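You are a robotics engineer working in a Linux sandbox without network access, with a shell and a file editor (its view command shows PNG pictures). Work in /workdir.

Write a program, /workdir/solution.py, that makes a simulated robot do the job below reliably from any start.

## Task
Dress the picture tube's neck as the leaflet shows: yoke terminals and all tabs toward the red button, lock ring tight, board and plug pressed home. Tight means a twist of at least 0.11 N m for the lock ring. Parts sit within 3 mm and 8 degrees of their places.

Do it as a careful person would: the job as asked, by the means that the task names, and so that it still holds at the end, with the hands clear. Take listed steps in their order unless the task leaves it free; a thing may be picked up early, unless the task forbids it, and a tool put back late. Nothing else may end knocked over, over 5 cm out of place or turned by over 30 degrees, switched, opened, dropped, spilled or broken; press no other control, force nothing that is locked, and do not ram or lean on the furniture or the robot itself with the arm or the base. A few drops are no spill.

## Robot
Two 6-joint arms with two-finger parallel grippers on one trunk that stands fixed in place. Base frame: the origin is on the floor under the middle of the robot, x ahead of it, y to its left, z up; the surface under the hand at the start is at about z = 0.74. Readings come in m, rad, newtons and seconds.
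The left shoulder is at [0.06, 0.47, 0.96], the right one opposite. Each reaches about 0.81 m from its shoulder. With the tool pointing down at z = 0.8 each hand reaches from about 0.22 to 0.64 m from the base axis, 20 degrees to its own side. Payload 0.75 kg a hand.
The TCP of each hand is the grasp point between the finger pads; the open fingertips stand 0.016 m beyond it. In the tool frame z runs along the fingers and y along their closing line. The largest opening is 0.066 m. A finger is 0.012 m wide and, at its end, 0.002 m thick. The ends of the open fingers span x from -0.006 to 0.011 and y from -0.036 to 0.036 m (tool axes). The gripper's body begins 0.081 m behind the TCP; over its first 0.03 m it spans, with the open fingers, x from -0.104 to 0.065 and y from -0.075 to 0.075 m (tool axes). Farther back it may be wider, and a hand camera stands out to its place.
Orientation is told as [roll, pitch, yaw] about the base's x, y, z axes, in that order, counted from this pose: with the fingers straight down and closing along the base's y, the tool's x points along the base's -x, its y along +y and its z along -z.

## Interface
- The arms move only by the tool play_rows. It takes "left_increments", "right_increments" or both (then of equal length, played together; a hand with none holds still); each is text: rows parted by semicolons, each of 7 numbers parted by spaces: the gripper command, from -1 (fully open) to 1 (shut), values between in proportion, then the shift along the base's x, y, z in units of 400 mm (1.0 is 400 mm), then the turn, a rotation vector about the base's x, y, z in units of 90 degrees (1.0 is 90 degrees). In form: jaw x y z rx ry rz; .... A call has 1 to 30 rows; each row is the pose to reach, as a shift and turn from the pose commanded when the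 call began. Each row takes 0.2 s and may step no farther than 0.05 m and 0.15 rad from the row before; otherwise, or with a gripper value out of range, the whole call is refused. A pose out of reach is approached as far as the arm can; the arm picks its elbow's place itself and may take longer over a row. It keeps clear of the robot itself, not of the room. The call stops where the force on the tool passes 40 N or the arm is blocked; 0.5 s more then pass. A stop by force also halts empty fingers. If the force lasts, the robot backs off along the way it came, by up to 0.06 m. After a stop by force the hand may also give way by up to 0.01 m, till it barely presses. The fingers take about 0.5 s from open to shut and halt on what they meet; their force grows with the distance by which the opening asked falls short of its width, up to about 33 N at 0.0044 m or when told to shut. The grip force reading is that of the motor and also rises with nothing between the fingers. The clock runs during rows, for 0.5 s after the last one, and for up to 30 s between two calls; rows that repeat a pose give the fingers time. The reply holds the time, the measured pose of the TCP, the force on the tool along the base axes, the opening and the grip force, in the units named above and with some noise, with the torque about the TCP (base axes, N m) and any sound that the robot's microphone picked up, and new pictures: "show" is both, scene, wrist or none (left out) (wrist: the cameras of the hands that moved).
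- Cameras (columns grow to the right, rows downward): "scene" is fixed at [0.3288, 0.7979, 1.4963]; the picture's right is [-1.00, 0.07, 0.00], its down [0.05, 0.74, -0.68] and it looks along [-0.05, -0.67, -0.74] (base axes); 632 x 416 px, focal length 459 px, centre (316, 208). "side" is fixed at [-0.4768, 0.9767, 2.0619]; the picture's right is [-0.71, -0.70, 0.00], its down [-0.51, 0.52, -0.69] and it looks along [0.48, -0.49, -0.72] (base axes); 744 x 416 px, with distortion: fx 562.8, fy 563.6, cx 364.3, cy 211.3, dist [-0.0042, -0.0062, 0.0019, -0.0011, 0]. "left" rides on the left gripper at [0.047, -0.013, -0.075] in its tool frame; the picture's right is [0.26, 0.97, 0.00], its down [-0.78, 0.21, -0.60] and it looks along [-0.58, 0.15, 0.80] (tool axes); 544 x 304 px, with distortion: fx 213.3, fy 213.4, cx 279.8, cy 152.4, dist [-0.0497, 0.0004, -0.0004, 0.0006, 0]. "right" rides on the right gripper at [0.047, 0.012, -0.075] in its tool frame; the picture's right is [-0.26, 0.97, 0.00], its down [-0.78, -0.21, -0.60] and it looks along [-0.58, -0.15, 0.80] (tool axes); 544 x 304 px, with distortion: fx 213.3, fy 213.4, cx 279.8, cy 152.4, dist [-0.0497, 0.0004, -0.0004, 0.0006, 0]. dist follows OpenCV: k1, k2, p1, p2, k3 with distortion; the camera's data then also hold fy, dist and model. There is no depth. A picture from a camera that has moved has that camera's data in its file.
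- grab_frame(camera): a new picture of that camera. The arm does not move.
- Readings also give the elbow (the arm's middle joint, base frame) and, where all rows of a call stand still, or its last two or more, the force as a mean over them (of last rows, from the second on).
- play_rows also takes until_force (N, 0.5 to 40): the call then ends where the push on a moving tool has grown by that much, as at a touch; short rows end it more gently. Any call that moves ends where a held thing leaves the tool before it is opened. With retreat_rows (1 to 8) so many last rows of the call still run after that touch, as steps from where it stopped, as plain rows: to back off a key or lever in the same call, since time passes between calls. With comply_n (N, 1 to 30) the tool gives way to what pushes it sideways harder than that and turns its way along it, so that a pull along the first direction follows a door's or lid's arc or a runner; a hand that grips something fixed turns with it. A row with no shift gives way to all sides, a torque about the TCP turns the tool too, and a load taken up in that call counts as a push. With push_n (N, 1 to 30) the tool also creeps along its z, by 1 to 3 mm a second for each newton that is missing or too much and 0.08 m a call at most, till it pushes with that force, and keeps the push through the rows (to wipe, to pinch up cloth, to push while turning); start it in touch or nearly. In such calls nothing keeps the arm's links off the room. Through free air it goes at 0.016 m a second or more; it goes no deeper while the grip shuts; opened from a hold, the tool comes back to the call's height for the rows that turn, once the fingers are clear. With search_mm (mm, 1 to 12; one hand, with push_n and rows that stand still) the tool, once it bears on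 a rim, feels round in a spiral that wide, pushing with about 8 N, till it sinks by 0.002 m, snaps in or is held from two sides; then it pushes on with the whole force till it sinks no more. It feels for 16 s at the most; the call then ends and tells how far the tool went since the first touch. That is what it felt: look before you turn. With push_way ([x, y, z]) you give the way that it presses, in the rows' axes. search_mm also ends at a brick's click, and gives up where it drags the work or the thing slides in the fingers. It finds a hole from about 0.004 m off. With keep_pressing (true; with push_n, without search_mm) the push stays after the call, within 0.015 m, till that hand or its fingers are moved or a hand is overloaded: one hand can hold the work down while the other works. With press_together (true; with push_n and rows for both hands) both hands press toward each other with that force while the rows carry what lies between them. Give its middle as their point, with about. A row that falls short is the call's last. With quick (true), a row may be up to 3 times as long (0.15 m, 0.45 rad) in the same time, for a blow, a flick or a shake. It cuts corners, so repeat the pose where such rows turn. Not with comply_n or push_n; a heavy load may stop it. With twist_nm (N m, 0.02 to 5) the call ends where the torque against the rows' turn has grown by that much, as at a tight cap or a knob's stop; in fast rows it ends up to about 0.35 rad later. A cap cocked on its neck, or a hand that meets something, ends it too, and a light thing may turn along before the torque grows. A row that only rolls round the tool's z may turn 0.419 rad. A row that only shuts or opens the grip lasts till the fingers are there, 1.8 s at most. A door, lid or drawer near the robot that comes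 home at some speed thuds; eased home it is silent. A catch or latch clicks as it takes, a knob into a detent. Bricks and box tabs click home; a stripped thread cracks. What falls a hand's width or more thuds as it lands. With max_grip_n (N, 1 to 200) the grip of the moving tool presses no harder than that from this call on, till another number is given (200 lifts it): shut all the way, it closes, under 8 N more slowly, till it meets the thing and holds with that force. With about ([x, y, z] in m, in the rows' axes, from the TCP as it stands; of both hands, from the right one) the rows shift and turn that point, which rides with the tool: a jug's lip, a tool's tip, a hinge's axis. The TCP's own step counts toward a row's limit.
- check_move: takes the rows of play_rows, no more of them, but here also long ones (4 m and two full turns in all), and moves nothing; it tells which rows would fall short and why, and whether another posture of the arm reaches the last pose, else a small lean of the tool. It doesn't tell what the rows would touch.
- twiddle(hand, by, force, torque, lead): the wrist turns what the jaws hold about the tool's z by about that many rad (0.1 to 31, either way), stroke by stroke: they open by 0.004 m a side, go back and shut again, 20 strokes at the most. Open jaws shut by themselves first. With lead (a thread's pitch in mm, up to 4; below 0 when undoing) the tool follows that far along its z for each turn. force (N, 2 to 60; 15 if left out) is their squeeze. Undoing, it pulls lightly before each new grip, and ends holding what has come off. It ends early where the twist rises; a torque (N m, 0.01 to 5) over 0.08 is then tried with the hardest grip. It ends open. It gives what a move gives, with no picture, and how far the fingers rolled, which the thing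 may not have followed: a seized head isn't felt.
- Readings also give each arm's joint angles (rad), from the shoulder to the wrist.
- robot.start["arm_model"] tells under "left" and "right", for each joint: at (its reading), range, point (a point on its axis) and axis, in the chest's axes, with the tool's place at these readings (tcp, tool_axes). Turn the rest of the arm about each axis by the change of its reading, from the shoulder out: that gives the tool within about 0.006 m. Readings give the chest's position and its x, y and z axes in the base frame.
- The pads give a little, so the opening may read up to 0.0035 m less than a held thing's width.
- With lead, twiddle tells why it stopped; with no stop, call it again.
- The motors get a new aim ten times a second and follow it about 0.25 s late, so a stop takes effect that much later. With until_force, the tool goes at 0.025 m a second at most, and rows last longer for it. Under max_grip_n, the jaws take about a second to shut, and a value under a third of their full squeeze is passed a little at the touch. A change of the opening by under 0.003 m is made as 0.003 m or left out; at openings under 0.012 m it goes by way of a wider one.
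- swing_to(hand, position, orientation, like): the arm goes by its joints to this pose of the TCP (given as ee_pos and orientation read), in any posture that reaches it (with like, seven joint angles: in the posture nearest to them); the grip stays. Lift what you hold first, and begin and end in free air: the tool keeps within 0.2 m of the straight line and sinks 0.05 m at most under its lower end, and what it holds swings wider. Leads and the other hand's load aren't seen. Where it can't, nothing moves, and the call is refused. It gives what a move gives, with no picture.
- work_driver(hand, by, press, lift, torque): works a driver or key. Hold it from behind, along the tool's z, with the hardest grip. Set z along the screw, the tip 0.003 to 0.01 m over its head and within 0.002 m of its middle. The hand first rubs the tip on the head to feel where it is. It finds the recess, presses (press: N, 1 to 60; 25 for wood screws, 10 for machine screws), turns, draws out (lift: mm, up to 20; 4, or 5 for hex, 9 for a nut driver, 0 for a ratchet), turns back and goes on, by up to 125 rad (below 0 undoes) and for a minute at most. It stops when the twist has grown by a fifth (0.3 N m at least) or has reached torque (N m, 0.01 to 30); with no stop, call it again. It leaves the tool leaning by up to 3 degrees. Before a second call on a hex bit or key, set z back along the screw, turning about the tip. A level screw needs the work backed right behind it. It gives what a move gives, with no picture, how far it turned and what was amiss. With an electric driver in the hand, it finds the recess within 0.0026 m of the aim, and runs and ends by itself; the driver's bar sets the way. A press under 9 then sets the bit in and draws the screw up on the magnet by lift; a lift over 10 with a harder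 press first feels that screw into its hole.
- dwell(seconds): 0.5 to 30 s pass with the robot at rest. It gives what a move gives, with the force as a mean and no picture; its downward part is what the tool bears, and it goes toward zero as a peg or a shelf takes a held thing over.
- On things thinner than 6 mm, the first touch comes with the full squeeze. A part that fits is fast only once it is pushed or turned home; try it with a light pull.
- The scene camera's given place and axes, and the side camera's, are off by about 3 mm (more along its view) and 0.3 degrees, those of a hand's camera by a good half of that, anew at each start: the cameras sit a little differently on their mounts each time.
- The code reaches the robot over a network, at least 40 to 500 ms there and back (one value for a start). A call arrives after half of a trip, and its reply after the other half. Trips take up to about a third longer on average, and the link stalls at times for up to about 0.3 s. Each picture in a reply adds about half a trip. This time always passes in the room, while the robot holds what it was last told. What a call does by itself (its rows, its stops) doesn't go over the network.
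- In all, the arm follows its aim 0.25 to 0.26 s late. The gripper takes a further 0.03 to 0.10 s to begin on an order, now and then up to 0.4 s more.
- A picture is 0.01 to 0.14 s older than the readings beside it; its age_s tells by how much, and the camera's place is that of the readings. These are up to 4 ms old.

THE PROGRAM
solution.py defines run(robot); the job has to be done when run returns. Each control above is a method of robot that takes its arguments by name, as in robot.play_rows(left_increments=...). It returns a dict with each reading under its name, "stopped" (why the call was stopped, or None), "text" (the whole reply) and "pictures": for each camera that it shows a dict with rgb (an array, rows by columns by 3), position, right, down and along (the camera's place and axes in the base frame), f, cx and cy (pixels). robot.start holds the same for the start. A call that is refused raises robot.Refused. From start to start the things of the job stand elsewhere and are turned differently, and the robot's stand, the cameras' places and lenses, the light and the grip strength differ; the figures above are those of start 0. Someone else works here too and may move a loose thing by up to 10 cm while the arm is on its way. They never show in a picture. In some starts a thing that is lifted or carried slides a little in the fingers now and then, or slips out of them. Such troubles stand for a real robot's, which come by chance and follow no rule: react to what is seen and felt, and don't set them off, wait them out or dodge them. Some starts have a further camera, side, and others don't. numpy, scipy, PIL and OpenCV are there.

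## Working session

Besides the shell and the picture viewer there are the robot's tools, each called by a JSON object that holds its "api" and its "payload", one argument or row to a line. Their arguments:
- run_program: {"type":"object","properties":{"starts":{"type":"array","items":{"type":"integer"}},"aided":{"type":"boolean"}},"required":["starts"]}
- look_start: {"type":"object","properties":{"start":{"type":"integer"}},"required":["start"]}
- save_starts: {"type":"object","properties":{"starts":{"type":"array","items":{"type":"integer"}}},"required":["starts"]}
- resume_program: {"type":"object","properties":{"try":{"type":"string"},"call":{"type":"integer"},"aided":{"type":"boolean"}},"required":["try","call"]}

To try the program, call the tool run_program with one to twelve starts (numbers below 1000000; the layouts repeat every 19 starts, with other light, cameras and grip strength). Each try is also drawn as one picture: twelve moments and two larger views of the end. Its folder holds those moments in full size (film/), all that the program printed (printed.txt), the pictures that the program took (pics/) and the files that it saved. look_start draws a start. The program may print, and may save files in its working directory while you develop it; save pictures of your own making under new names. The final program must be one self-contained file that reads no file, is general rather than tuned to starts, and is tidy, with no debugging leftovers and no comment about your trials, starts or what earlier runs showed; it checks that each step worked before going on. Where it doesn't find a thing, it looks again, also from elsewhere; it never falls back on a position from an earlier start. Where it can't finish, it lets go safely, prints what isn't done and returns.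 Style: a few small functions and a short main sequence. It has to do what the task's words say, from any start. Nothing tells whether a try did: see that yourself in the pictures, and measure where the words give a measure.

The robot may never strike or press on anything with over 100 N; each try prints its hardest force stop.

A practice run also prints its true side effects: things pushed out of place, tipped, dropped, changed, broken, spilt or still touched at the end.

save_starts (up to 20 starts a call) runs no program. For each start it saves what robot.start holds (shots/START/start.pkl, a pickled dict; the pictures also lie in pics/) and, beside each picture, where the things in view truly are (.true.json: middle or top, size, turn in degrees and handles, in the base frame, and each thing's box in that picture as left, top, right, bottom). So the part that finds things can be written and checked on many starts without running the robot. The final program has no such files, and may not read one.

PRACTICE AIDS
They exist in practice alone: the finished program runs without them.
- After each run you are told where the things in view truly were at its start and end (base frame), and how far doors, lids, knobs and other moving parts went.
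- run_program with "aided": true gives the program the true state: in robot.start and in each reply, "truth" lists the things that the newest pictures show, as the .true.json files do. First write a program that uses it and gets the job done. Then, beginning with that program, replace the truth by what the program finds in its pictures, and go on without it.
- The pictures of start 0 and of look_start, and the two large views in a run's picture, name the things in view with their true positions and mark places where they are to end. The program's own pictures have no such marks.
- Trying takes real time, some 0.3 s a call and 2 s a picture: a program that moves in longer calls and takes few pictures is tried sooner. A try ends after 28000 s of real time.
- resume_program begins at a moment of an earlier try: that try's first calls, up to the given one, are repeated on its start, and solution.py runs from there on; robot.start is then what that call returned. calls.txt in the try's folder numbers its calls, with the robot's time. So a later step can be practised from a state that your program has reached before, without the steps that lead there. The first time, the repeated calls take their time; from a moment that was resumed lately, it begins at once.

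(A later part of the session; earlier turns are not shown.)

```bash
cd /workdir; cat src/50_bench.py src/55_ways.py
```

```text
# ---------------------------------------------------------------- the bench

ORDER = ["cushion", "yoke", "red ring", "red ring", "spacer", "blue ring", "blue ring", "spacer",
         "yellow ring", "yellow ring", "lock ring", "board", "plug"]
MAGNETS = ["red ring", "blue ring", "yellow ring"]
ON_RESTS = {"cushion", "spacer", *MAGNETS}
TILE = 0.1
TILES = np.array(list(itertools.product(np.arange(0.23, 0.6, TILE), np.arange(-0.55, 0.7, TILE), [MAT])))


class Bench:
    """What stands where, as far as the cameras have shown it."""

    def __init__(self, robot):
        self.robot = robot
        self.arms = [Arm(robot, name) for name in ("left", "right")]
        self.marks, self.loose, self.stack = [], [], []
        self.fixtures = [(PLATFORM, frame())]
        self.rough, self.setbacks = True, 0

    @property
    def tube(self):
        return next((mark for mark in self.stack + self.loose if mark.name == "tube"), None)

    @property
    def top(self):
        return max(mark.pose[2, 3] + mark.shape.height for mark in self.stack)

    def on_neck(self, pose):
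        return length(spot(pose - self.tube.pose)[:2]) < 20 * MM

    def missing(self):
        found = [mark.name for mark in self.loose + self.stack] + [arm.held for arm in self.arms]
        return [name for name in dict.fromkeys(["tube"] + ORDER) if found.count(name) < (["tube"] + ORDER).count(name)]

    def standing(self, without=None):
        """Shapes and poses of all that stands on the table."""
        things = [(mark.shape, mark.pose) for mark in self.loose + self.stack if mark is not without]
        return things + self.fixtures + ([(LEAFLET, frame(spot(self.tube.pose)))] if self.tube else [])

    def room_at(self, place, without=None):
        """How far a place on the table is from the nearest thing."""
        return min(shape.distance(pose, place[None] + 5 * MM * Z)[0] for shape, pose in self.standing(without))

    def scenery(self, view, without=None):
        """The same in a camera's frame, with what its hand holds."""
        camera, arm = inverse(view.pose), view.arm
        held = [(SHAPES[arm.held], inverse(arm.eye) @ arm.grip)] if arm and arm.held else []
        return [(shape, camera @ pose) for shape, pose in self.standing(without)] + held

    def add(self, group, name, pose, spread, sightings=()):
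        mark = Mark(name, pose, pose, spread, [s for s in sightings if s.arm])
        self.marks.append(mark)
        group.append(mark)
        return mark

    def update(self, *views):
        self.marks = [mark for mark in self.marks if mark.sightings or mark in self.loose + self.stack]
        adjust(self.arms, self.marks, 4 if self.rough else 2)
        for view in (view for view in views if view.arm):
            view.pose = view.arm.camera_at(view.q)
        for mark in self.loose:
            if mark.spread is LOOSE and len(mark.sightings) > 2 and not self.rough:
                mark.lay_flat()

    def slide(self, view, name, pose, reach, step=20 * DEG):
        """Scores by colours for a thing near a pose, for each way of turning it, and its poses."""
        shape, camera = SHAPES[name], inverse(view.pose)
        plane = frame(spot(pose @ frame(shape.level * Z)))
        period = 2 * np.pi if name == "plug" else shape.period
        yaws = wrap(np.arange(0, period - 1e-6, step), period) if period else np.zeros(1)
        scores, poses = match(view, shape, camera @ plane @ upright(0 * Z, yaws) @ inverse(plane) @ pose, camera @ plane, reach)
        return scores, view.pose @ poses

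    def best_slide(self, *arguments):
        return max(zip(*self.slide(*arguments)), key=lambda found: found[0])

    def measure(self, view, name, pose, others, flat):
        """Fit a thing that stands near a pose to a picture."""
        spread = [4 * MM, 4 * MM, 2 * MM, 2 * DEG, 2 * DEG, 10 * DEG] if flat else \
            [4 * MM, 4 * MM, 8 * MM, 8 * DEG, 8 * DEG, 10 * DEG]
        level = inverse(pose) @ frame(spot(pose @ frame(SHAPES[name].level * Z)))
        sighting = fit(view, SHAPES[name], inverse(view.pose) @ pose, spread, level, others)
        return sighting if sighting and sighting.share > 0.5 else None

    def recheck(self, view, mark):
        """Measure a loose thing anew, turn it the way that the pictures favour, or strike it off if it is gone."""
        others = self.scenery(view, mark)
        seen = share_seen(view, mark.shape, mark.pose, others)
        if seen < 0.55:
            return
        scores, poses = self.slide(view, mark.name, mark.pose, 45 * MM if self.rough else 9 * MM)
        mark.votes = 0.8 * mark.votes + scores * (seen / length(spot(view.pose) - mark.middle)) ** 3
        best = 0 if mark.examined else mark.votes.argmax()
        flat = mark.spread is FLAT and not self.rough
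        if scores[best] > 0.2 and (sighting := self.measure(view, mark.name, poses[best], others, flat)):
            if gap(mark.pose, poses[best])[1] > 30 * DEG:
                self.rough or print("   turned", mark.name, round(scores[best], 2), gap(mark.pose, poses[best])[1] / DEG)  # dev
                mark.pose, mark.sightings, mark.votes = poses[best], [], np.roll(mark.votes, -best)
                mark.expected = mark.pose
            mark.note(sighting)
        elif seen > 0.9 and scores.max() < 0.15 and not self.rough:
            self.loose.remove(mark)
            print("   lost", mark.name, scores.max())  # dev

    def observe(self, view):
        """Take in a hand's picture: measure the things in it anew, and look for those that are missing."""
        for mark in list(self.loose):
            self.recheck(view, mark)
        for mark in self.stack:
            if (mark.name in ("tube", "yoke") or mark is self.stack[-1]) and length(spot(view.pose) - mark.middle) < 0.4:
                if sighting := self.measure(view, mark.name, mark.pose, self.scenery(view, mark), True):
                    mark.note(sighting)
        self.update(view)
        for mark in self.loose:
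            if not self.rough and mark.seen_in(view) and length(mark.sightings[-1].misfit(view, mark.pose)) > 12:
                print("   shifted", mark.name, length(mark.sightings[-1].misfit(view, mark.pose)))  # dev
                mark.sightings, mark.spread, mark.examined = mark.sightings[-1:], LOOSE, False
                self.update(view)
        self.discover([view], [name for name in self.missing() if not self.rough or name in ["tube", *MAGNETS]])
        return view

    def stack_shift(self, view):
        """How far beside its mapped place the tube with its parts stands, going by this picture alone."""
        slopes, errors = [np.diag(1 / np.array([1.2, 1.2, 0.8])) / MM], [np.zeros(3)]
        for mark in self.stack:
            for s in (s for s in mark.sightings if s.q is view.q):
                errors.append(s.misfit(view, mark.pose))
                slopes.append(s.slope[:, :3] @ mark.pose[:3, :3].T)
                VERBOSE and print("      ", mark.name, round(s.share, 2), errors[-1] @ errors[-1])  # dev
        return -np.linalg.lstsq(np.vstack(slopes), np.concatenate(errors), rcond=None)[0]

    def candidates(self, view, name):
        """Poses anywhere in a picture where the colours suggest a thing."""
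        for tile in TILES:
            near = not view.arm or length(tile - spot(view.pose)) < 0.43
            if near and (not self.tube or length(tile - self.tube.middle) < 0.55):
                pose = frame(tile + 8 * MM * Z * (name in ON_RESTS)) @ lying(name)
                score, pose = self.best_slide(view, name, pose, TILE / 2, np.pi)
                for _ in range(2 * (score > 0.25)):
                    score, pose = self.best_slide(view, name, pose, SHAPES[name].size / 4 + 3 * MM)
                if score > 0.4 and share_seen(view, SHAPES[name], pose, self.scenery(view)) > 0.8:
                    yield pose

    def discover(self, views, names):
        """Search whole pictures for things. The tall yoke is believed first, then what the pictures agree on best."""
        finds = []
        for view, name in itertools.product(views, names if self.tube else {"tube"} & {*names}):
            for pose in self.candidates(view, name):
                if not any(name == find[1] and length(spot(pose - find[2])) < 10 * MM for find in finds):
                    scores = [self.best_slide(other, name, pose, 12 * MM)[0] for other in views
                              if share_seen(other, SHAPES[name], pose, self.scenery(other)) > 0.7]
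                    finds += [(sum(scores) / (len(scores) + 0.2), name, pose, view)]
        wanted = set(names)
        for score, name, pose, view in sorted(finds, key=lambda find: (find[1] != "yoke", -find[0])):
            taken = any(length((mark.middle - spot(pose))[:2]) < max(mark.shape.radius, SHAPES[name].radius) / 2
                        for mark in self.loose + self.stack)
            if score > 0.33 and name in wanted and not taken:
                if sighting := self.measure(view, name, pose, self.scenery(view), False):
                    self.add(self.loose, name, pose, FLAT if self.rough else LOOSE, [sighting])
                    wanted -= {name} - {*self.missing()}
                    self.rough or print("   found", name, round(score, 2), spot(pose) * 1e3, heading(pose) / DEG)  # dev
                    self.update(*views)

    def fit_together(self, views, mark, pose):
        """Fit a thing to several pictures: how much they bear it out, its pose, and the sightings."""
        for _ in range(3):
            pairs = [(view, sighting) for view in views
                     if (sighting := self.measure(view, mark.name, pose, self.scenery(view, mark), False))]
            errors, slopes = linearise(lambda steps: np.hstack(
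                [steps / LOOSE] + [sighting.misfit(view, pose @ nudge(steps)) for view, sighting in pairs]), 6)
            pose = pose @ nudge(-np.linalg.lstsq(slopes, errors, rcond=None)[0])
        support = sum(s.count * s.share ** 0.5 / np.hypot(1, length(s.misfit(view, pose)) / 20) for view, s in pairs)
        return support, pose, [sighting for _, sighting in pairs]

    def identify(self, views, mark):
        """Settle how a thing lies by trying every way on close pictures."""
        shape, middle, eyes = mark.shape, mark.middle, np.array([spot(view.pose) for view in views])
        for axes, reach in ((attitudes(mark.name)[::5], 35 * MM), (attitudes(mark.name), 7 * MM)):
            scores, rays = 0, []
            for view in views:
                camera = inverse(view.pose)
                score, poses = match(view, shape, camera @ frame(middle, axes) @ frame(-shape.level * Z),
                                     camera @ frame(middle), reach)
                scores = scores + score / len(views)
                rays.append(unit(spot(poses @ frame(shape.level * Z))) @ camera[:3, :3])
            across = np.eye(3) - np.einsum("vgi,vgj->gvij", rays, rays)
            middles = middle + np.linalg.solve(across.sum(1) + 0.01 * np.eye(3),
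                                               np.einsum("gvij,vj->gi", across, eyes - middle)[..., None])[..., 0]
            middle = middles[scores.argmax()]
        starts = []
        for i in np.argsort(-scores)[:60]:
            pose = frame(middles[i], axes[i]) @ frame(-shape.level * Z)
            starts += [pose] * all(gap(pose, other)[1] > 30 * DEG for other in starts)
        trials = [self.fit_together(views, mark, pose) for pose in starts[:10]]
        VERBOSE and print("   identify", [(round(t[0]), round(t[1][2, 2], 1)) for t in trials])  # dev
        _, mark.pose, mark.sightings = max(trials, key=lambda trial: trial[0])
        if mark.name == "board":
            flips = mark.pose @ upright(0 * Z, np.array([0, np.pi]))
            pose = max(flips, key=lambda pose: sum(pads_seen(view, pose) for view in views))
            print("   pads", [round(sum(pads_seen(view, pose) for view in views), 2) for pose in flips])  # dev
            _, mark.pose, mark.sightings = self.fit_together(views, mark, pose)
        mark.expected, mark.spread, mark.examined = mark.pose, LOOSE, True
        self.update()

    def review(self, views):
        """Measure everything again, now that the arms' errors are roughly known. Forget what only one picture shows."""
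        self.update(*views)
        self.rough = False
        for mark in self.marks:
            mark.sightings = []
        for mark in self.loose:
            for view in views:
                others = self.scenery(view, mark)
                if share_seen(view, mark.shape, mark.pose, others) > 0.55:
                    mark.sightings += filter(None, [self.measure(view, mark.name, mark.pose, others, mark.spread is FLAT)])
        self.loose = [mark for mark in self.loose if mark.sightings]
        self.update()


# ---------------------------------------------------------------- ways through the room

PARK = np.array([-0.1, -0.39, 1.8, 0, 1.73, 0])
# Where the left hand goes to see the table from a safe height: x, y, yaw and lean. The right hand mirrors it.
STATIONS = [(0.32, 0.42, 0, -20), (0.40, 0.40, -70, -15), (0.30, 0.30, 40, -15), (0.36, 0.24, -30, -25),
            (0.42, 0.28, -120, -5), (0.33, 0.14, -60, 0), (0.29, 0.15, 10, -10), (0.28, 0.05, -10, 0)]
SWEEP = np.array([0.6, 0.6, 0.5, 0.2, 0.2, 0.12])  # about how far the hand moves for a radian of each joint
DETOURS = np.array([[swivel, -rise, -bend, 0, 0, 0] for swivel in (0, -0.15, 0.15)
                    for rise, bend in ((0.15, 0), (0.3, 0), (0.5, 0), (0.3, -0.2), (0.5, -0.4), (0.1, 0.2))])


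def clearance(bench, arm, q, opening=None, without=None):
    """The least room that the arm has at any of these joint readings; with an opening, its fingers and load as well."""
    tool, (elbow, wrist, _) = arm.tool_at(q), arm.links(q)
    groups = [(apply(tool, HAND.points), 2 * MM), (np.linspace(elbow, wrist, 8), 42 * MM)]
    if opening is not None:
        groups.append((apply(tool, fingers(opening).points), 0))
        if arm.held and arm.held != without:
            groups.append((apply(tool @ arm.grip, SHAPES[arm.held].points), 0))
    points = np.concatenate([group.reshape(-1, 3) for group, _ in groups])
    margins = np.concatenate([np.full(group.size // 3, margin) for group, margin in groups])
    floor = points[:, 2] - LEVELS.min()
    if bench.tube:
        floor = np.minimum(floor, JOB_BOARD.distance(frame(spot(bench.tube.pose)), points))
    least = (floor - margins + 3 * MM * (margins == 0)).min()
    for shape, pose in bench.standing(without):
        near = length(points - spot(pose)) < shape.size + 0.08
        if near.any():
            least = min(least, (shape.distance(pose, points[near]) - margins[near]).min())
    return least


def stretch(a, b):
    """Joint readings, close together, from a to b."""
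    return np.linspace(a, b, 3 + int(abs(b - a) @ SWEEP / 0.02))


def route(bench, arm, goal):
    """Joint readings by way of which the arm gets to its goal with room to spare, or None."""
    @functools.cache
    def room(q):
        return clearance(bench, arm, np.array(q), arm.width)

    def detours(q):
        lifted = arm.joints_for(shifted(arm.tool_at(q), np.outer([0.04, 0.08, 0.14, 0.2], Z)), q[3])
        options = [*lifted, *(q + DETOURS), np.r_[q[0], PARK[1:3], q[3:]], PARK]
        return [q] + [option for option in options if arm.room(option) > 0 and room(tuple(option)) > 25 * MM]

    @functools.cache
    def clear(a, b):
        path = stretch(np.array(a), np.array(b))
        if a[4] * b[4] < 0:
            return clearance(bench, arm, path, arm.width) > 70 * MM
        near_end = min(room(a), room(b), 26 * MM) - 4 * MM
        return clearance(bench, arm, path[1:-1], arm.width) > near_end and \
            (len(path) < 10 or clearance(bench, arm, path[4:-4], arm.width) > 18 * MM)

    routes = [np.array([arm.q, a, b, goal]) for a, b in itertools.product(detours(arm.q), detours(goal))]
    for stops in sorted(routes, key=lambda stops: (abs(np.diff(stops, axis=0)) @ SWEEP).sum()):
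        if all(clear(*map(tuple, stops[i:i + 2])) for i in (0, 2, 1)):
            return stops[1:]
    return None


def swing_along(arm, goal):
    """Swing to the goal, in shorter parts where the tool would stray far from the straight line."""
    if abs(goal - arm.q).max() < 0.03:
        return
    path = spot(arm.forward(stretch(arm.q, goal)))
    straight = np.linspace(path[0], path[-1], len(path))
    if length(path - straight).max() > 0.13 or path[:, 2].min() < straight[:, 2].min() - 0.025:
        swing_along(arm, (arm.q + goal) / 2)
        swing_along(arm, goal)
    elif not arm.swing(goal):
        raise Trouble(f"the {arm.name} arm was stopped: {arm.reply['stopped']}")


def travel(bench, arm, goal):
    """Take an arm to these joint readings, with the other one out of the way."""
    for other in bench.arms:
        if other is not arm and abs(other.q - PARK).max() > 0.1 and goal is not PARK:
            travel(bench, other, PARK)
    stops = route(bench, arm, goal)
    if stops is None:
        raise Trouble(f"the {arm.name} arm finds no free way")
    for stop in stops:
        swing_along(arm, stop)


def awkwardness(arm, q):
    """A cost for joint readings: high near the limits and near a straight wrist, endless past them."""
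    room, bend = arm.room(q), abs(q[..., 4])
    return np.where((room > 0.03) & (bend > 0.15), ramp(room, 0.2, 0) ** 2 + ramp(bend, 0.45, 0.15) ** 2, np.inf)


def cheapest(costs, surcharge, tries=400):
    """Index and amount of the lowest cost, counting a surcharge that is dear to work out. The index may be None."""
    best, least = None, np.inf
    for flat in np.argsort(costs, axis=None)[:tries]:
        index = np.unravel_index(flat, costs.shape)
        if costs[index] >= least - 0.05:
            break
        if (total := costs[index] + surcharge(index)) < least:
            best, least = index, total
    return best, least


def unless(good):
    return 0.0 if good else np.inf


def tightness(bench, arm, q, opening, without=None, least=MM, roomy=25 * MM):
    """A cost for joint readings that bring the hand close to things, endless where it or the fingers touch them."""
    if clearance(bench, arm, q, opening, without) < least:
        return np.inf
    room = clearance(bench, arm, q, None, without)
    return 2 * ramp(room, roomy, 3 * MM) ** 2 + unless(room > 3 * MM)


def inspect(bench, point, distance, toward, slope, arms=None):
    """Look at a point from a distance, as nearly as can be from the side given by a heading and at a slope."""
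    arms = arms or bench.arms
    yaws, leans = np.meshgrid(np.arange(0, 360, 15) * DEG, np.arange(-36, 50, 12) * DEG)
    sight, axes = unit(np.array([-0.27, 0, 1])), hand_axes(yaws, leans)
    q = np.array([arm.joints_for(frame(point - axes @ (spot(arm.eye) + distance * sight), axes)) for arm in arms])
    wanted = -turn(Z, toward) @ turn(Y, np.pi / 2 - slope) @ Z
    costs = 3 * angle_between(axes @ sight, wanted) ** 2 + [
        awkwardness(arm, its) + 0.5 * (abs(arm.q - PARK).max() < 0.1) for arm, its in zip(arms, q)]
    best, _ = cheapest(costs, lambda i: unless(clearance(bench, arms[i[0]], q[i], arms[i[0]].width) > 20 * MM))
    if best is None:
        return None
    travel(bench, arms[best[0]], q[best])
    return glance(bench, arms[best[0]])


# ---------------------------------------------------------------- looking for things

def glance(bench, arm):
    return bench.observe(arm.look())


def examine(bench, mark):
    """Look at a loose thing closely from three sides and settle how it lies. It is struck off if it is not there."""
    first = np.pi / 2 * np.sign(mark.middle[1])
    views = [inspect(bench, mark.middle, 0.11 + 0.7 * mark.shape.size, first + side, 60 * DEG) for side in (0, 2.1, -2.1)]
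    views = [view for view in views if view]
    if mark in bench.loose and views:
        bench.update(*views)
        bench.identify(views, mark)
        if len(mark.sightings) < len(views) / 2:
            bench.loose.remove(mark)
        print("   examined", mark.name, spot(mark.pose) * 1e3, "slant %.0f" % (slant(mark.pose) / DEG), [round(s.share, 2) for s in mark.sightings])  # dev


def search(bench, name, around):
    """Look over the table bit by bit, outward from a point, till no thing of this kind is missing."""
    tube = spot(bench.tube.pose)
    grid = [tube + (x, y, 0) for x in np.arange(-0.2, 0.21, 0.05) for y in np.arange(-0.45, 0.46, 0.05)]
    grid = [place for place in grid if bench.room_at(place) > -3 * MM]
    for side in (0, np.pi):
        places = sorted(grid, key=lambda place: length(place - around))
        while places and name in bench.missing():
            place = places.pop(0)
            if view := inspect(bench, place, 0.24, np.arctan2(*(place - tube)[1::-1]) + side, 70 * DEG):
                places = [place for place in places if length(place - spot(view.pose)) > 0.31 or
                          share_seen(view, SHAPES[name], frame(place) @ lying(name), bench.scenery(view)) < 0.9]


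def scan(bench, arm):
    """Pictures of an arm's half of the table from a safe height."""
    views = []
    for x, y, yaw, lean in STATIONS:
        swing_along(arm, arm.joints_for(frame((x, -arm.side * y, 0.99), hand_axes(-arm.side * yaw * DEG, lean * DEG))))
        views.append(glance(bench, arm))
    swing_along(arm, PARK)
    return views


def survey(bench):
    """Map the table, and learn the arms' reading errors on the way."""
    for arm in bench.arms:
        travel(bench, arm, PARK)
    bench.discover([View(bench.robot.grab_frame(camera="scene")["pictures"]["scene"])], ["tube"])
    views = [view for arm in bench.arms for view in scan(bench, arm)]
    bench.review(views)
    bench.discover(views, bench.missing() + ["holder"])
    bench.review(views)
    if not bench.tube:
        raise Trouble("the picture tube is not to be seen")
    bench.stack.append(bench.loose.pop(bench.loose.index(bench.tube)))
    for arm, (side, slope) in itertools.product(bench.arms, ((0.2, 30), (1.2, 55), (2, 35))):
        inspect(bench, spot(bench.tube.pose) + 0.13 * Z, 0.2, np.pi + arm.side * side, slope * DEG, [arm])
    for name in bench.missing():
        search(bench, name, spot(bench.tube.pose) + 0.2 * X)
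    for mark in [mark for mark in bench.loose if mark.name == "plug"]:
        examine(bench, mark)
    for mark in list(bench.loose):
        if mark.name in ON_RESTS and mark.pose[2, 3] > MAT + 4 * MM:
            bench.fixtures.append((REST, upright([*mark.pose[:2, 3], LEVELS[1]], heading(bench.tube.pose))))
        elif mark.name == "holder":
            bench.fixtures.append((mark.shape, upright([*mark.pose[:2, 3], MAT], heading(mark.pose))))
            bench.loose.remove(mark)
```

```bash
cd /workdir; cat src/60_hold.py src/65_seat.py; cat dev/rec.py; cat tools/build.sh tools/ed.py; ls dev tools
```

```text
# ---------------------------------------------------------------- choosing how to hold things

@dataclass
class Grasp:
    """A tool pose in a part's frame, the part's width between the fingers, and how much it is disliked."""
    tool: np.ndarray
    width: float
    cost: float
    spare: float = 14 * MM

    @property
    def opening(self):
        return min(self.width + self.spare, OPEN)


@dataclass
class Plan:
    """How to take a part: q holds the joint readings on the way in."""
    cost: float
    mark: Mark = None
    arm: Arm = None
    grasp: Grasp = None
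    q: np.ndarray = None


LEANS = np.arange(-48, 49, 8) * DEG
YAWS = np.arange(0, 360, 15) * DEG


def pinch(yaw, lean, lowest):
    """The tool pose that pinches round a part's axis, with the lowest corner of the fingertips at a height."""
    axes = hand_axes(yaw, lean)
    corner = FINGERTIP + 5 * MM * X * np.sign(lean)
    contact = FINGERTIP + 5 * MM * X * np.clip(lean / (40 * DEG), -1, 1)
    origin = -axes @ contact
    origin[2] = lowest - (axes @ corner)[2]
    return frame(origin, axes)


@functools.cache
def grasps(name, lowest):
    """All the ways to hold a part; on a ring, the fingertips come down to lowest. Thin rings hold best on a flat."""
    def cost(lean):
        return (lean / (45 * DEG) - 0.2) ** 2

    if name == "plug":
        return [Grasp(frame(8 * MM * Z, hand_axes(yaw, lean)) @ frame(-FINGERTIP + depth * MM * Z), 20 * MM,
                      (4.5 - depth) ** 2 / 30 + (spare < 14) / 2 + ramp(abs(lean), 50 * DEG, 120 * DEG), spare * MM)
                for yaw in (0, np.pi) for lean in np.arange(-135, 136, 7.5) * DEG for depth in (-2, 2, 4.5) for spare in (7, 14)]
    if name == "board":
        return [Grasp(pinch(yaw * DEG, lean, 17 * MM), width * MM, cost(lean))
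                for yaw, width in ((0, 20), (90, 12), (180, 20), (270, 12)) for lean in LEANS]
    if name == "yoke":
        return [Grasp(frame(74 * MM * Z, hand_axes(yaw, lean)) @ frame(-FINGERTIP + 8 * MM * Z), 30 * MM, cost(lean))
                for yaw in YAWS for lean in np.arange(-64, 65, 8) * DEG]
    shape = SHAPES[name]
    corner = 0.8 * (shape.height < 5 * MM)
    return [Grasp(pinch(yaw, lean, lowest), 2 * shape.solids[0].radius - MM, cost(lean) + corner * (i % 2))
            for i, yaw in enumerate(YAWS) for lean in LEANS if shape.period == ROUND or abs(np.sin(yaw)) < 0.88]


def grasps_at(bench, name, pose):
    """The same for a part at a pose: the fingers may reach past a ring on a rest, but not one on the neck."""
    if name == "lock ring":
        return grasps(name, 3 * MM)
    if bench.on_neck(pose):
        return grasps(name, 0.8 * MM)
    return grasps(name, -5 * MM if pose[2, 3] > MAT + 5 * MM else -0.5 * MM)


def ways(arm, tools, rise=None):
    """Costs and joint readings for coming to tool poses: straight down from rise above, or else along the fingers."""
    back = -45 * MM * tools[..., :3, 2] if rise is None else rise * Z
    inner = arm.joints_for(tools)
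    q = np.stack([arm.joints_for(shifted(tools, back * share), inner[..., 3]) for share in (1, 0.5)] + [inner], -2)
    steady = abs(np.diff(q, axis=-2)).max((-1, -2)) < 0.6
    return np.where(steady, awkwardness(arm, q).max(-1), np.inf), q


@dataclass
class Berths:
    """Poses where a part may be set down from rise above, each with a cost."""
    poses: np.ndarray
    costs: np.ndarray
    rise: float

    def choose(self, bench, arm, grasp, without, known=None):
        """Cost, pose and joint readings of the best berth for a part held in a certain way."""
        def surcharge(index):
            key = (q[index][-1] / 0.01).round().tobytes()
            if key not in known:
                known[key] = tightness(bench, arm, q[index], grasp.width + 8 * MM, without, -MM, 14 * MM)
            return known[key]

        known = {} if known is None else known
        tools = self.poses @ grasp.tool
        lift = max(-apply(grasp.tool, fingers(grasp.width).points)[:, 2].min(), 0) + 1.5 * MM
        costs, q = ways(arm, shifted(tools, lift * Z), self.rise - lift)
        best, cost = cheapest(costs + self.costs, surcharge, 12)
        return (cost, None, None) if best is None else (cost, self.poses[best], q[best])


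def best_grasp(bench, mark, pose, berths, onward):
    """The cheapest plan to take a part lying at a pose and bring it to a berth. onward remembers the second half."""
    def surcharge(index):
        arm, grasp = bench.arms[index[0]], options[index[1]]
        if (key := (arm.name, id(grasp))) not in onward:
            onward[key] = berths.choose(bench, arm, grasp, mark, onward.setdefault(arm.name, {}))[0]
        if onward[key] == np.inf or clearance(bench, arm, q[index][-1], grasp.width, mark) < 2 * MM:
            return np.inf
        return onward[key] + tightness(bench, arm, q[index], grasp.opening, mark)

    options = grasps_at(bench, mark.name, pose)
    tools = pose @ np.array([grasp.tool for grasp in options])
    costs, q = map(np.array, zip(*(ways(arm, tools) for arm in bench.arms)))
    whim = np.random.default_rng(bench.setbacks).random(costs.shape) * min(0.3 * bench.setbacks, 1)
    best, cost = cheapest(costs + whim + [grasp.cost for grasp in options], surcharge)
    return Plan(cost, mark, bench.arms[best[0]], options[best[1]], q[best]) if best else Plan(cost)


def free_places(bench, mark):
    """Berths where a part could lie out of the way: on an empty rest, or else on the job board."""
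    name, tube = mark.name, spot(bench.tube.pose)
    parts = [other.middle for other in bench.loose if other is not mark]
    rests = [spot(pose) for shape, pose in bench.fixtures
             if shape is REST and name in ON_RESTS and all(length(spot(pose) - part) > 60 * MM for part in parts)]
    grid = [tube + (x, y, 0) for x in np.arange(-0.16, 0.1, 0.02) for y in np.arange(-0.32, 0.33, 0.02)]
    places = sorted(rests, key=lambda place: abs(place[1]))[:4]
    count = len(places)
    for place in sorted(grid, key=lambda place: length(place[:2] - (0.36, 0))):
        if len(places) < count + 4 and all(length(place - other) > 55 * MM for other in places[count:]):
            places += [place] * int(bench.room_at(place, mark) > SHAPES[name].radius + 14 * MM)
    yaws = heading(bench.tube.pose) + np.arange(0, 2 * np.pi - 1e-6 if SHAPES[name].period else 1e-6, 30 * DEG)
    poses = np.array([upright(place, yaw) @ lying(name) for place in places for yaw in yaws]).reshape(-1, 4, 4)
    return Berths(poses, 1.0 * (name in ON_RESTS) * (poses[:, 2, 3] < MAT + 5 * MM), 40 * MM)


def way_stations(bench, mark, seats):
    """The free places, each with the cost of taking the part up from there again and going on to its seat."""
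    berths, onward = free_places(bench, mark), {}
    berths.costs += [best_grasp(bench, mark, pose, seats, onward).cost for pose in berths.poses]
    return berths


# ---------------------------------------------------------------- taking hold of things

SLIP = np.array([1.5 * MM, 0.5 * MM, 1.5 * MM, 1.2 * DEG, 6 * DEG, 3 * DEG])
SLIPS = [np.array([x * MM, 0, z * MM, 0, tip * DEG, 0])
         for x, z in ((0, 0), (5, 0), (-5, 0), (0, 5), (0, -5)) for tip in (0, -14, 14)]


def grip_seen(bench, view, spread, widths, slip=np.zeros(6)):
    """How well the held part is seen near where it would be after a slip, and its pose in the tool frame."""
    arm = view.arm
    pads = frame(FINGERTIP - 4 * MM * Z)
    guess = inverse(arm.eye) @ pads @ nudge(slip) @ inverse(pads) @ arm.grip
    sighting = fit(view, SHAPES[arm.held], guess, spread, inverse(arm.grip) @ pads, bench.scenery(view)[:-1], widths)
    return (sighting.share, arm.eye @ sighting.pose) if sighting else (0.0, arm.grip)


def feel_grip(bench, arm, fresh=False):
    """Look how the part sits in the fingers, with nothing in front of it. What is known stands unless it has slid."""
    if arm.width < 3 * MM:
        raise Trouble(f"the {arm.held} has slipped out of the fingers")
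    view = arm.look()
    if arm.held != "cushion":
        fits = [(grip_seen(bench, view, SLIP / 30, (2,))[0] + 0.15 * (not fresh), arm.grip)]
        for slip in SLIPS:
            if max(share for share, _ in fits) < 0.7 or len(fits) == 1:
                fits.append(grip_seen(bench, view, SLIP, (5, 3, 2, 2), slip))
        share, grip = max(fits[fresh:], key=lambda found: found[0])
        print("   grip", np.array([f[0] for f in fits]), offset(inverse(arm.grip), inverse(grip)) * [1e3, 1e3, 1e3, 57, 57, 57], arm.width)  # dev
        if share < 0.45:
            raise Trouble(f"the {arm.held} is not seen in the fingers")
        arm.grip = grip
    return bench.observe(view)


def moved(a, b):
    distance, angle = gap(a, b)
    return distance > 8 * MM or angle > 15 * DEG


def withdraw(bench, arm):
    """Raise the hand into free air, and what it holds clear of the neck."""
    points = apply(arm.pose, fingers(arm.width).points)
    if arm.held:
        points = np.vstack([points, apply(arm.pose @ arm.grip, SHAPES[arm.held].points)])
    close = length((points - bench.tube.middle)[:, :2]) < 36 * MM
    if close.any():
        arm.go(shifted(arm.pose, max(bench.top + 10 * MM - points[close, 2].min(), 10 * MM) * Z), 6 * MM)
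    else:
        arm.go(shifted(arm.pose @ frame(-30 * MM * Z), 15 * MM * Z), 5 * MM)


def take(bench, plan):
    """Pick a part up, after two close looks at it."""
    arm, mark, grasp, planned = plan.arm, plan.mark, plan.grasp, plan.mark.pose
    print(mark.name, arm.name, "cost %.2f lean %.0f" % (plan.cost, 180 - slant(grasp.tool) / DEG), grasp.tool[2, 0] < 0, plan.q[-1], "cpu %.0f" % time.process_time(), arm.reply["clock"])  # dev
    arm.open_to(grasp.opening)
    travel(bench, arm, plan.q[0])
    mark.spread = LOOSE
    for back in (20 * MM, 0):
        view = glance(bench, arm)
        if mark not in bench.loose or not mark.seen_in(view) or moved(planned, mark.pose):
            raise Trouble(f"the {mark.name} is not where it was")
        print("   mark", offset(planned, mark.pose) * [1e3, 1e3, 1e3, 57, 57, 57], mark.spread is FLAT, round(mark.sightings[-1].share, 2))  # dev
        arm.settle(mark.pose @ grasp.tool @ frame(-back * Z))
    arm.grip = inverse(arm.pose) @ mark.pose
    arm.open_to(grasp.width - 7 * MM if mark.name == "cushion" else 0)
    print("   width", arm.width, grasp.width, arm.reply[arm.name + "_gripper_force"], offset(mark.pose @ grasp.tool, arm.pose) * [1e3, 1e3, 1e3, 57, 57, 57])  # dev
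    if not -4 * MM < arm.width - grasp.width + 7 * MM * (mark.name == "cushion") < 4 * MM:
        arm.open_to(grasp.opening)
        raise Trouble(f"the fingers did not close on the {mark.name}")
    bench.loose.remove(mark)
    arm.held, arm.grip = mark.name, shifted(arm.grip, -(arm.grip @ frame(mark.shape.level * Z))[1, 3] * Y)
    withdraw(bench, arm)
    feel_grip(bench, arm, True)


def carry_to(bench, arm, berths):
    """Bring the held part over the berth that suits its grip best, and tell which that is."""
    _, pose, q = berths.choose(bench, arm, Grasp(inverse(arm.grip), arm.width, 0), arm.held)
    if pose is None:
        raise Trouble(f"the {arm.held} cannot be set down as it is held")
    travel(bench, arm, q[0])
    return pose


def overhang(arm):
    """How far the fingertips stand out below the held part."""
    return -apply(inverse(arm.grip), fingers(arm.width).points)[:, 2].min()


def let_go(arm):
    arm.open_to(min(arm.width + 10 * MM, OPEN))
    arm.held = None


def put_down(bench, arm, berths):
    """Lay the held part down on the job board or on a rest."""
    name, pose = arm.held, carry_to(bench, arm, berths)
    glance(bench, arm)
    goal = pose @ inverse(arm.grip)
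    level = max(level for level in LEVELS if level < (pose @ inverse(lying(name)))[2, 3] + 5 * MM)
    goal[2, 3] += max(level + 0.7 * MM - apply(pose, SHAPES[name].points)[:, 2].min(),
                      MAT + MM - apply(goal, fingers(arm.width).points)[:, 2].min())
    arm.settle(shifted(goal, 5 * MM * Z), MM)
    arm.go(goal, 2 * MM)
    let_go(arm)
    mark = bench.add(bench.loose, name, pose, LOOSE)
    withdraw(bench, arm)
    examine(bench, mark)


# ---------------------------------------------------------------- putting things on the neck

# How far above its seat a part comes to rest before it is screwed or pressed home.
STANDS_PROUD = {"lock ring": 6 * MM, "board": 1.5 * MM, "plug": 1.5 * MM}
SEATED = np.array([0.5 * MM, 0.5 * MM, 5 * MM, 4 * DEG, 4 * DEG, 0.5])


def seat_for(bench, name):
    """Where the next part belongs: on the neck's axis, turned like the tube, on top of those before it."""
    heights = {"board": 174 * MM, "plug": 199 * MM}
    below = sum(38 * MM if mark.name == "yoke" else mark.shape.height for mark in bench.stack[1:])
    return bench.tube.pose @ frame(heights.get(name, 70 * MM + below) * Z)


def seats_for(bench, name):
    """The seat and the poses that are as good, given the part's symmetry; they are reached from above the whole stack."""
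    seat, shape = seat_for(bench, name), SHAPES[name]
    yaws = np.arange(0, 2 * np.pi - 1e-6, 2 * np.pi if name == "board" else shape.period or 15 * DEG)
    room = 25 * MM if name == "cushion" else 12 * MM
    return Berths(seat @ upright(0 * Z, yaws), 0 * yaws, bench.top + room - seat[2, 3] - shape.points[:, 2].min())


def mouth_height(bench, name):
    """How far above its seat a part meets what it has to fit on."""
    travels = {"cushion": 104 * MM, "yoke": 98 * MM, "board": 11.5 * MM, "plug": 8 * MM}
    return travels.get(name) or bench.stack[2].pose[2, 3] + SHAPES["yoke"].height - seat_for(bench, name)[2, 3]


def line_up(bench, arm, target, within, look):
    """Bring the held part to a pose by the tube, looking at both. Tells how far the tube is from its mapped place."""
    shift = np.zeros(3)
    for attempt in range(4):
        arm.settle(shifted(target(), shift) @ inverse(arm.grip), within)
        shift = bench.stack_shift(look(bench, arm))
        miss = offset(shifted(target(), shift), arm.pose @ arm.grip)
        print("   miss", miss * [1e3, 1e3, 1e3, 57, 57, 57], "shift", shift * 1e3)  # dev
        if length(miss[:2]) < within * (1 + attempt / 3) and abs(miss[2]) < 1.5 * MM and length(miss[3:]) < 2 * DEG:
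            break
    return shift


def enter(bench, arm, above, clear):
    """Start the held part on what it fits on. Where it catches, draw back and aim again."""
    mouth, first = mouth_height(bench, arm.held), arm.grip
    for _ in range(4):
        shift = line_up(bench, arm, lambda: above(mouth + 2 * MM), 0.9 * MM, glance)
        arm.wiggle(shifted(above(mouth - 6.5 * MM), shift) @ inverse(arm.grip))
        view = glance(bench, arm)
        share, grip = grip_seen(bench, view, SLIP * [0.3, 0.3, 0.3, 0.5, 1, 1], (3, 2))
        miss = offset(shifted(above(mouth), bench.stack_shift(view)), arm.pose @ grip)
        print("   entered", miss * [1e3, 1e3, 1e3, 57, 57, 57], "share", round(share, 2), "tipped %.1f" % (gap(grip, arm.grip)[1] / DEG), arm.reply[arm.name + "_force"])  # dev
        if share > 0.35 and miss[2] < -4 * MM and length(miss[3:5]) < 6 * DEG:
            return shift
        arm.go(shifted(arm.pose, (clear - mouth + 7 * MM) * Z), 3 * MM)
        feel_grip(bench, arm)
        if gap(first, arm.grip)[1] > 6 * DEG:
            break
    raise Trouble(f"the {arm.held} does not go on")


def thread_on(bench, arm):
    """Lower the held part on to the neck, let go of it there and see that it sits right."""
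    name = arm.held
    seats = seats_for(bench, name)
    seat = carry_to(bench, arm, seats)
    spin, clear = inverse(seats.poses[0]) @ seat, seats.rise - 6 * MM

    def above(height):
        return shifted(seat_for(bench, name) @ spin, height * Z)

    shift = line_up(bench, arm, lambda: above(clear), 1.5 * MM, feel_grip)
    if name != "cushion":
        shift = enter(bench, arm, above, clear)
    end = above(max(1.5 * MM + overhang(arm), 0.5 * MM, STANDS_PROUD.get(name, 0)))
    arm.go(shifted(end, shift) @ inverse(arm.grip), 4 * MM)
    print("   down", offset(end, arm.pose @ arm.grip) * [1e3, 1e3, 1e3, 57, 57, 57], "%.1f" % (overhang(arm) * 1e3), arm.reply[arm.name + "_force"])  # dev
    let_go(arm)
    seat = above(STANDS_PROUD.get(name, 0))
    mark = bench.add(bench.stack, name, seat, SEATED)
    arm.go(shifted(arm.pose, 15 * MM * Z))
    glance(bench, arm)
    withdraw(bench, arm)
    glance(bench, arm)
    print("   seated", offset(seat, mark.pose) * [1e3, 1e3, 1e3, 57, 57, 57], np.array([s.share for s in mark.sightings]))  # dev
    return mark


def plan_for(bench, name):
    """The best plan to take a part of this kind, and the way stations if it has to be laid down in between."""
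    seats, onward = seats_for(bench, name), {}
    marks = [mark for mark in bench.loose if mark.name == name]
    plan = min((best_grasp(bench, mark, mark.pose, seats, onward) for mark in marks), key=lambda plan: plan.cost)
    stations = None
    for mark in marks if plan.cost > 2 else ():
        berths = way_stations(bench, mark, seats)
        ferry = best_grasp(bench, mark, mark.pose, berths, {})
        print("   direct", plan.cost, "ferry", ferry.cost, len(berths.poses), time.process_time())  # dev
        if ferry.cost + 1 < plan.cost:
            plan, stations = ferry, berths
    return plan, stations


def fetch(bench, name):
    """Take a part of this kind in a way that lets it be fitted, and tell which arm has it."""
    for _ in range(3):
        for mark in [mark for mark in bench.loose if mark.name == name]:
            if bench.setbacks or not mark.examined and (name in ("board", "plug") or mark.spread is LOOSE):
                examine(bench, mark)
        if not any(mark.name == name for mark in bench.loose):
            search(bench, name, bench.last_seen)
            continue
        plan, stations = plan_for(bench, name)
        if not plan.arm:
            raise Trouble(f"no way is found to bring the {name} to the neck")
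        take(bench, plan)
        if not stations:
            return plan.arm
        put_down(bench, plan.arm, stations)
    raise Trouble(f"the {name} is not to be had")

import pickle,time,os,sys
np.set_printoptions(precision=2,suppress=True,linewidth=200)
class Recorder:
    def __init__(s,robot):
        s.robot=robot; s.start=robot.start; s.Refused=robot.Refused; s.f=open('rec.pkl','wb'); s.n=-1; s.truth={}; s.keep('start',{},robot.start)
    def keep(s,name,k,r):
        s.n+=1; s.last=r
        if not isinstance(r,Exception):
            r=dict(r); r['pictures']={c:{**p,'rgb':cv2.imencode('.png',p['rgb'])[1]} for c,p in r.get('pictures',{}).items()}
        pickle.dump((name,k,r if isinstance(r,dict) else str(r)),s.f); s.f.flush()
    def __getattr__(s,name):
        def call(**k):
            try: r=getattr(s.robot,name)(**k)
            except s.Refused as e: s.keep(name,k,e); print('REFUSED',name,e); raise
            s.keep(name,k,r)
            if r.get('stopped'): print(f'  [{s.n}] STOP',name,r['stopped'])
            for l in r['text'].split('\n'):
                if not l.startswith(('left_','right_','left joints allow','right joints allow','clock','chest')) and l.strip() and name!='grab_frame' and l not in str(r.get('stopped')): print(f'  [{s.n}] text:',l[:300])
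            return r
        return call

def _globals(): return {id(v):k for k,v in globals().items() if isinstance(v,(type,np.ndarray,Shape))}
def checkpoint(bench,label):
    G=_globals(); rec=bench.robot
    class P(pickle.Pickler):
        def persistent_id(s,o): return '*robot' if o is rec else G.get(id(o))
    with open(f'cp_{rec.n}.pkl','wb') as f: P(f).dump(bench)
    print(f'== checkpoint {rec.n} {label} cpu {time.process_time():.0f}')
def restore(path,robot):
    class U(pickle.Unpickler):
        def persistent_load(s,k): return robot if k=='*robot' else globals()[k]
    return U(open(path,'rb')).load()
def begin(robot):
    """fresh bench, or the one of the checkpoint named in dev/resume.txt"""
    robot=Recorder(robot)
    if robot.start['clock']<1: return Bench(robot),False
    d,n=open('/workdir/dev/resume.txt').read().split(); robot.n=int(n); open('first.txt','w').write(n); open('from.txt','w').write(d)
    return restore(f'/workdir/runs/{d}/cp_{n}.pkl',robot),True
VERBOSE=True

CENTRE={'cushion':(0,3),'yoke':(2.5,43),'spacer':(0,1.5),'lock ring':(0,6),'board':(0,12.5),'plug':(0,4),'tube':(0,93)}
def true_near(T,name,pose):
    x,z=CENTRE.get(name,(5.5,2)); p=spot(pose@frame((x*MM,0,z*MM)))
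    key={'yoke':'yoke','spacer':'spacer','cushion':'cushion','lock ring':'lock','board':'neck board','plug':'plug','tube':'picture tube'}.get(name,'magnet')
    T=[t for t in T if key in t['name']]
    return (p,min(T,key=lambda t:length(np.array(t['centre'])-p))) if T else (p,None)
def log_bias(bench,view):
    T=bench.robot.last.get('truth'); T=T['things'] if isinstance(T,dict) else T; arm=view.arm
    if not T or not arm.held or length(spot(arm.pose)-spot(bench.tube.pose)-.17*Z)>.06: return
    p0,t0=true_near(T,'tube',bench.tube.pose); p,t=true_near(T,arm.held,arm.pose@arm.grip)
    if t and t0:
        e=(p-p0-bench.stack_shift(view))-(np.array(t['centre'])-t0['centre']); y=unit(arm.pose[:3,1]*[1,1,0]); u=np.cross(y,Z)
        print(bench.robot.n,arm.held.replace(' ','_'),arm.name,*('%.2f'%(v*1e3) for v in (e@u,e@y,e[2])),t['tilt'],'%.1f'%(slant(arm.pose@arm.grip)/DEG),'%.0f'%(180-slant(arm.pose)/DEG),file=open('bias.txt','a'))
_observe=Bench.observe
def _logged(bench,view):
    r=_observe(bench,view)
    if isinstance(bench.robot,Recorder): log_bias(bench,view)
    return r
Bench.observe=_logged
#!/bin/bash
# build.sh [extra files]: solution.py = src/*.py + extras
cd /workdir; cat src/*.py "$@" > solution.py; python3 -m py_compile solution.py && wc -l solution.py
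def edit(name,*pairs):
    p=f'/workdir/src/{name}.py'; s=open(p).read()
    for a,b in pairs:
        if isinstance(a,tuple):
            i=s.index(a[0]); j=s.index(a[1],i) if a[1] else len(s); s=s[:i]+b+s[j:]
        else:
            assert a in s,a; s=s.replace(a,b)
    open(p,'w').write(s)
dev:
base0.py
c1.py
d1.py
e1.py
e2.py
e3.py
e4.py
k2.py
kin.py
m1.py
m2.py
m3.py
m4.py
m5.py
r1.py
rec.py
resume.txt
s1.py
trials.py
vis0.py
x1.py
x2.py
x3.py
x4.py
x5.py

tools:
bp.py
build.sh
bundle.py
col.py
crop.py
d1.py
dim.py
dims.py
ed.py
fg.py
fr.py
fr2.py
g1.py
g2.py
ik1.py
l7.py
lib.py
m2a.py
mont.py
p1.py
p2.py
pl.py
pose.py
q1.py
q2.py
q3.py
sv.py
sv2.py
sv3.py
t1.py
t2.py
t3.py
t4.py
t5.py
t6.py
t7.py
tube.py
vt.py
w1.py
w2.py
```

```bash
cd /workdir; cat dev/x4.py; cat dev/trials.py; cat dev/r1.py; ls old old/src_041; cat old/src_041/7* 2>/dev/null; cat tools/p2.py; cat tools/lib.py
```

```text
SC=[1e3,1e3,1e3,57,57,57]
def show(bench,arm,label,keys=('lock','yoke')):
    r=bench.robot.last; T=r.get('truth') or []; T=T['things'] if isinstance(T,dict) else T
    print(label,bench.robot.n,'tip z %.1f'%(spot(arm.pose@frame(FINGERTIP))[2]*1e3),'w',arm.width,arm.reply[arm.name+'_force'],arm.reply[arm.name+'_ft_torque'],[(t['name'][:4],t['centre'],t['yaw'],t['tilt']) for t in T if any(k in t['name'] for k in keys)])
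def run(robot):
    global VERBOSE; VERBOSE=False
    bench,resumed=begin(robot)
    exec(open('/workdir/dev/trials.py').read(),{**globals(),'bench':bench,'robot':bench.robot})
arm=fetch(bench,'plug'); checkpoint(bench,'plug held'); K=('plug',)
show(bench,arm,'held',K)
name='plug'
seats = seats_for(bench, name)
seat = carry_to(bench, arm, seats)
spin, clear = inverse(seats.poses[0]) @ seat, seats.rise - 6 * MM
above=lambda height: shifted(seat_for(bench, name) @ spin, height * Z)
shift = line_up(bench, arm, lambda: above(clear), 1.5 * MM, feel_grip)
show(bench,arm,'above',K); checkpoint(bench,'plug above')
shift = line_up(bench, arm, lambda: above(10*MM), 0.9 * MM, glance)
show(bench,arm,'mouth',K)
arm.wiggle(shifted(above(2*MM), shift) @ inverse(arm.grip)); glance(bench,arm)
show(bench,arm,'wiggled',K); checkpoint(bench,'plug started')
for h in (1,-1,-3):
    arm.go(shifted(above(h*MM), shift) @ inverse(arm.grip)); show(bench,arm,f'to {h}',K)
glance(bench,arm); show(bench,arm,'end',K)

def experiment(bench,arm,above):
    checkpoint(bench,'above'); raise Trouble('stop here')
def run(robot):
    global VERBOSE; VERBOSE=False
    bench,resumed=begin(robot)
    try:
        if not resumed:
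            survey(bench)
            print('survey',time.process_time(),bench.missing(),spot(bench.tube.pose)*1e3)
            for arm in bench.arms:
                for side,slope in((.2,30),(1.2,55),(2,35)):
                    inspect(bench,arm,spot(bench.tube.pose)+.13*Z,.2,np.pi+arm.side*side,slope*DEG)
        for name in ORDER[len(bench.stack)-1:]:
            checkpoint(bench,name); fit_part(bench,name)
    except Trouble as e: print('TROUBLE',e)

old:
10_geom.py
20_arm.py
src_041

old/src_041:
10_geom.py
15_shapes.py
20_arm.py
30_vision.py
40_map.py
50_bench.py
55_ways.py
60_hold.py
65_seat.py
"""plans for every layout, from true poses"""
from lib import *
import lib; lib.VERBOSE=False
def ideal(s):
    class Stub: pass
    r=Stub(); r.start=pickle.load(open(f'/workdir/shots/{s}/start.pkl','rb')); b=Bench(r); b.rough=False
    for n,P in true_poses(s): b.add(b.stack if n=='tube' else b.loose,n,P,FLAT)
    t=[x for x in truth(s) if 'plug' in x['name']][0]
    b.add(b.loose,'plug',upright(t['centre'],(t['yaw']-90)*DEG)@frame(0*Z,turn(Y,t['tilt']*DEG))@frame(-4*MM*Z),FLAT)
    b.fixtures+=[(REST,upright(spot(m.pose),np.pi)) for m in b.loose if m.name in ON_RESTS]+[(SHAPES['holder'],frame(spot(b.tube.pose)+(.08,-.275,0)))]
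    return b
if __name__=='__main__':
  lib.print=lambda *a:None
  for s in map(int,sys.argv[1:]):
    b=ideal(s); txt=f'start {s}:'
    for name in ORDER:
        t=time.time(); plan,st=plan_for(b,name); marks=[m for m in b.loose if m.name==name]
        if plan.cost>1 or st or name=='plug': txt+=f' | {name} {plan.cost:.1f}'+(f' {plan.arm.name[0]} lean {180-slant(plan.grasp.tool)/DEG:.0f}' if plan.arm else '')+(' FERRY' if st else '')+' %.0fs'%(time.time()-t)
        b.loose.remove(plan.mark or marks[0]); b.add(b.stack,name,seat_for(b,name),SEATED)
    print(txt,flush=True)
import sys,pickle,json,glob,time,os
os.environ['OMP_NUM_THREADS']=os.environ['OPENBLAS_NUM_THREADS']='1'
for _f in sorted(glob.glob('/workdir/src/*.py')): exec(compile(open(_f).read(),_f,'exec'))
from PIL import Image
cv2.setNumThreads(1)
np.set_printoptions(precision=2,suppress=True,linewidth=220)
def truth(s):
    d={}
    for f in glob.glob(f'/workdir/shots/{s%19}/pics/*.true.json'):
        for t in json.load(open(f))['things']: d[t['name'],tuple(t['centre'])]=t
    return list(d.values())
RINGS={(-.09,.16):'cushion',(-.09,.24):'red ring',(-.09,.315):'blue ring',(-.005,.315):'spacer',(-.09,-.16):'spacer',(-.09,-.235):'blue ring',(-.09,-.31):'yellow ring',(-.005,-.235):'yellow ring',(-.005,-.31):'red ring'}
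def true_poses(s):
    T=truth(s); g=lambda n:[t for t in T if t['name']==n][0]
    tb=np.array(g('picture tube')['centre']); out=[('tube',upright([*tb[:2],MAT],np.pi))]
    for k,n in RINGS.items(): out.append((n,upright([*(tb[:2]+k),.756],0 if k in((-.09,.24),(-.09,-.31)) else np.pi)))
    for n,m in(('lock ring','lock ring'),('board','neck board'),('yoke','deflection yoke')):
        t=g(m); P=upright([*t['centre'][:2],MAT],(t['yaw']-90)*DEG)
        out.append((n,P@frame([-.0025,0,0]) if n=='yoke' else P))
    return out
def overlay(view,items,size=300,zoom=None):
    """items: (shape, pose in camera, others); crop round the first"""
    c=view.project(apply(items[0][1],items[0][0].points)); lo,hi=c.min(0),c.max(0); mid=(lo+hi)/2; half=zoom or max((hi-lo).max()*.62,14); k=size/2/half
    M=np.array([[-k,0,size/2+k*mid[0]],[0,-k,size/2+k*mid[1]]])
    im=(255*np.clip(view.image[...,:3]/235,0,1)**.75)*(0.55+.45*view.image[...,3:])+(1-view.image[...,3:])*[0,0,40]
    im=cv2.warpAffine(im.astype(np.uint8),M,(size,size),flags=cv2.INTER_CUBIC)
    for shape,pose,others in items:
        pts,_,_,px,n,a,b=expected_edges(view,shape,pose,others)
        if len(pts)==0: continue
        sh,ok=find_edges(view,px,n,a,b,2)
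        for p,q,o in zip(px,px+n*sh[:,None],ok):
            cv2.circle(im,tuple((M@[*p,1]*4).astype(int)),4,(0,255,255) if o else (255,0,255),-1,cv2.LINE_AA,2)
            if o: cv2.line(im,tuple((M@[*p,1]*4).astype(int)),tuple((M@[*q,1]*4).astype(int)),(255,255,0),1,cv2.LINE_AA,2)
    return im
def label(im,text):
    for i,t in enumerate(text.split('\n')): cv2.putText(im,t,(2,12+13*i),0,.42,(0,255,0),1,cv2.LINE_AA)
    return im
def sheet(ims,cols=5,name='/workdir/v/a.png'):
    ims=list(ims)+[ims[0]*0]*(-len(ims)%cols)
    Image.fromarray(np.vstack([np.hstack(ims[i:i+cols]) for i in range(0,len(ims),cols)])).save(name)
def records(d):
    out=[]
    with open(f'/workdir/runs/{d}/rec.pkl','rb') as f:
        while True:
            try: n,k,r=pickle.load(f)
            except (EOFError,pickle.UnpicklingError): return out
            out.append((n,k,r))
def decoded(r): return {**r,'pictures':{c:{**p,'rgb':cv2.imdecode(p['rgb'],1)} for c,p in r['pictures'].items()}}
class Replay:
    class Refused(Exception): pass
    class End(Exception): pass
    def __init__(s,d): s.R=records(d); s.start=decoded(s.R[0][2]); s.n=0
    def __getattr__(s,name):
        def call(**k):
            s.n+=1
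            if s.n>=len(s.R) or s.R[s.n][0]!=name: raise s.End(f'call {s.n} {name}')
            if isinstance(s.R[s.n][2],str): raise s.Refused(s.R[s.n][2])
            return decoded(s.R[s.n][2])
        return call
def compare(bench,s):
    TP=true_poses(s); t=[x for x in truth(s) if 'plug' in x['name']][0]; TP.append(('plug',upright(t['centre'],t['yaw']*DEG)))
    shift=spot(bench.tube.pose)-spot(TP[0][1]) if bench.tube else 0*Z; print(' tube shift',shift*1e3,'missing',bench.missing()); 
    T=bench.tube.pose@inverse(TP[0][1]) if bench.tube else np.eye(4)
    for m in bench.loose+bench.stack:
        P=min([T@P for n,P in TP if n==m.name],key=lambda P:length(spot(P)-spot(m.pose)))
        if m.name=='plug': o=np.r_[(spot(m.pose@frame(4*MM*Z))-spot(P))*1e3,slant(m.pose)/DEG-t['tilt'],m.pose[2,1]/DEG,wrap(np.arctan2(m.pose[1,1],m.pose[0,1])-t['yaw']*DEG,np.pi)/DEG]
        else: o=offset(P,m.pose)*[1e3,1e3,1e3,57,57,57]; o[5]=wrap(o[5],m.shape.period*57.3) if m.shape.period else 0
        if length(o[:3])>1.5 or length(o[3:])>3 or len(m.sightings)<2 or os.environ.get('ALL'): print(f'   {m.name:12s} n={len(m.sightings)}',o.round(1),'flat' if m.spread is FLAT else 'loose')
exec(open('/workdir/dev/rec.py').read())
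def replay_from(d,n):
    """bench of checkpoint n, with a robot that replays what followed"""
    r=Replay(d); first=int(open(f'/workdir/runs/{d}/first.txt').read()) if os.path.exists(f'/workdir/runs/{d}/first.txt') else 0
    r.n=n-first; src=d
    if n==first and first: src=open(f'/workdir/runs/{d}/from.txt').read()
    return restore(f'/workdir/runs/{src}/cp_{n}.pkl',r)
np.set_printoptions(precision=2,suppress=True,linewidth=220)
```

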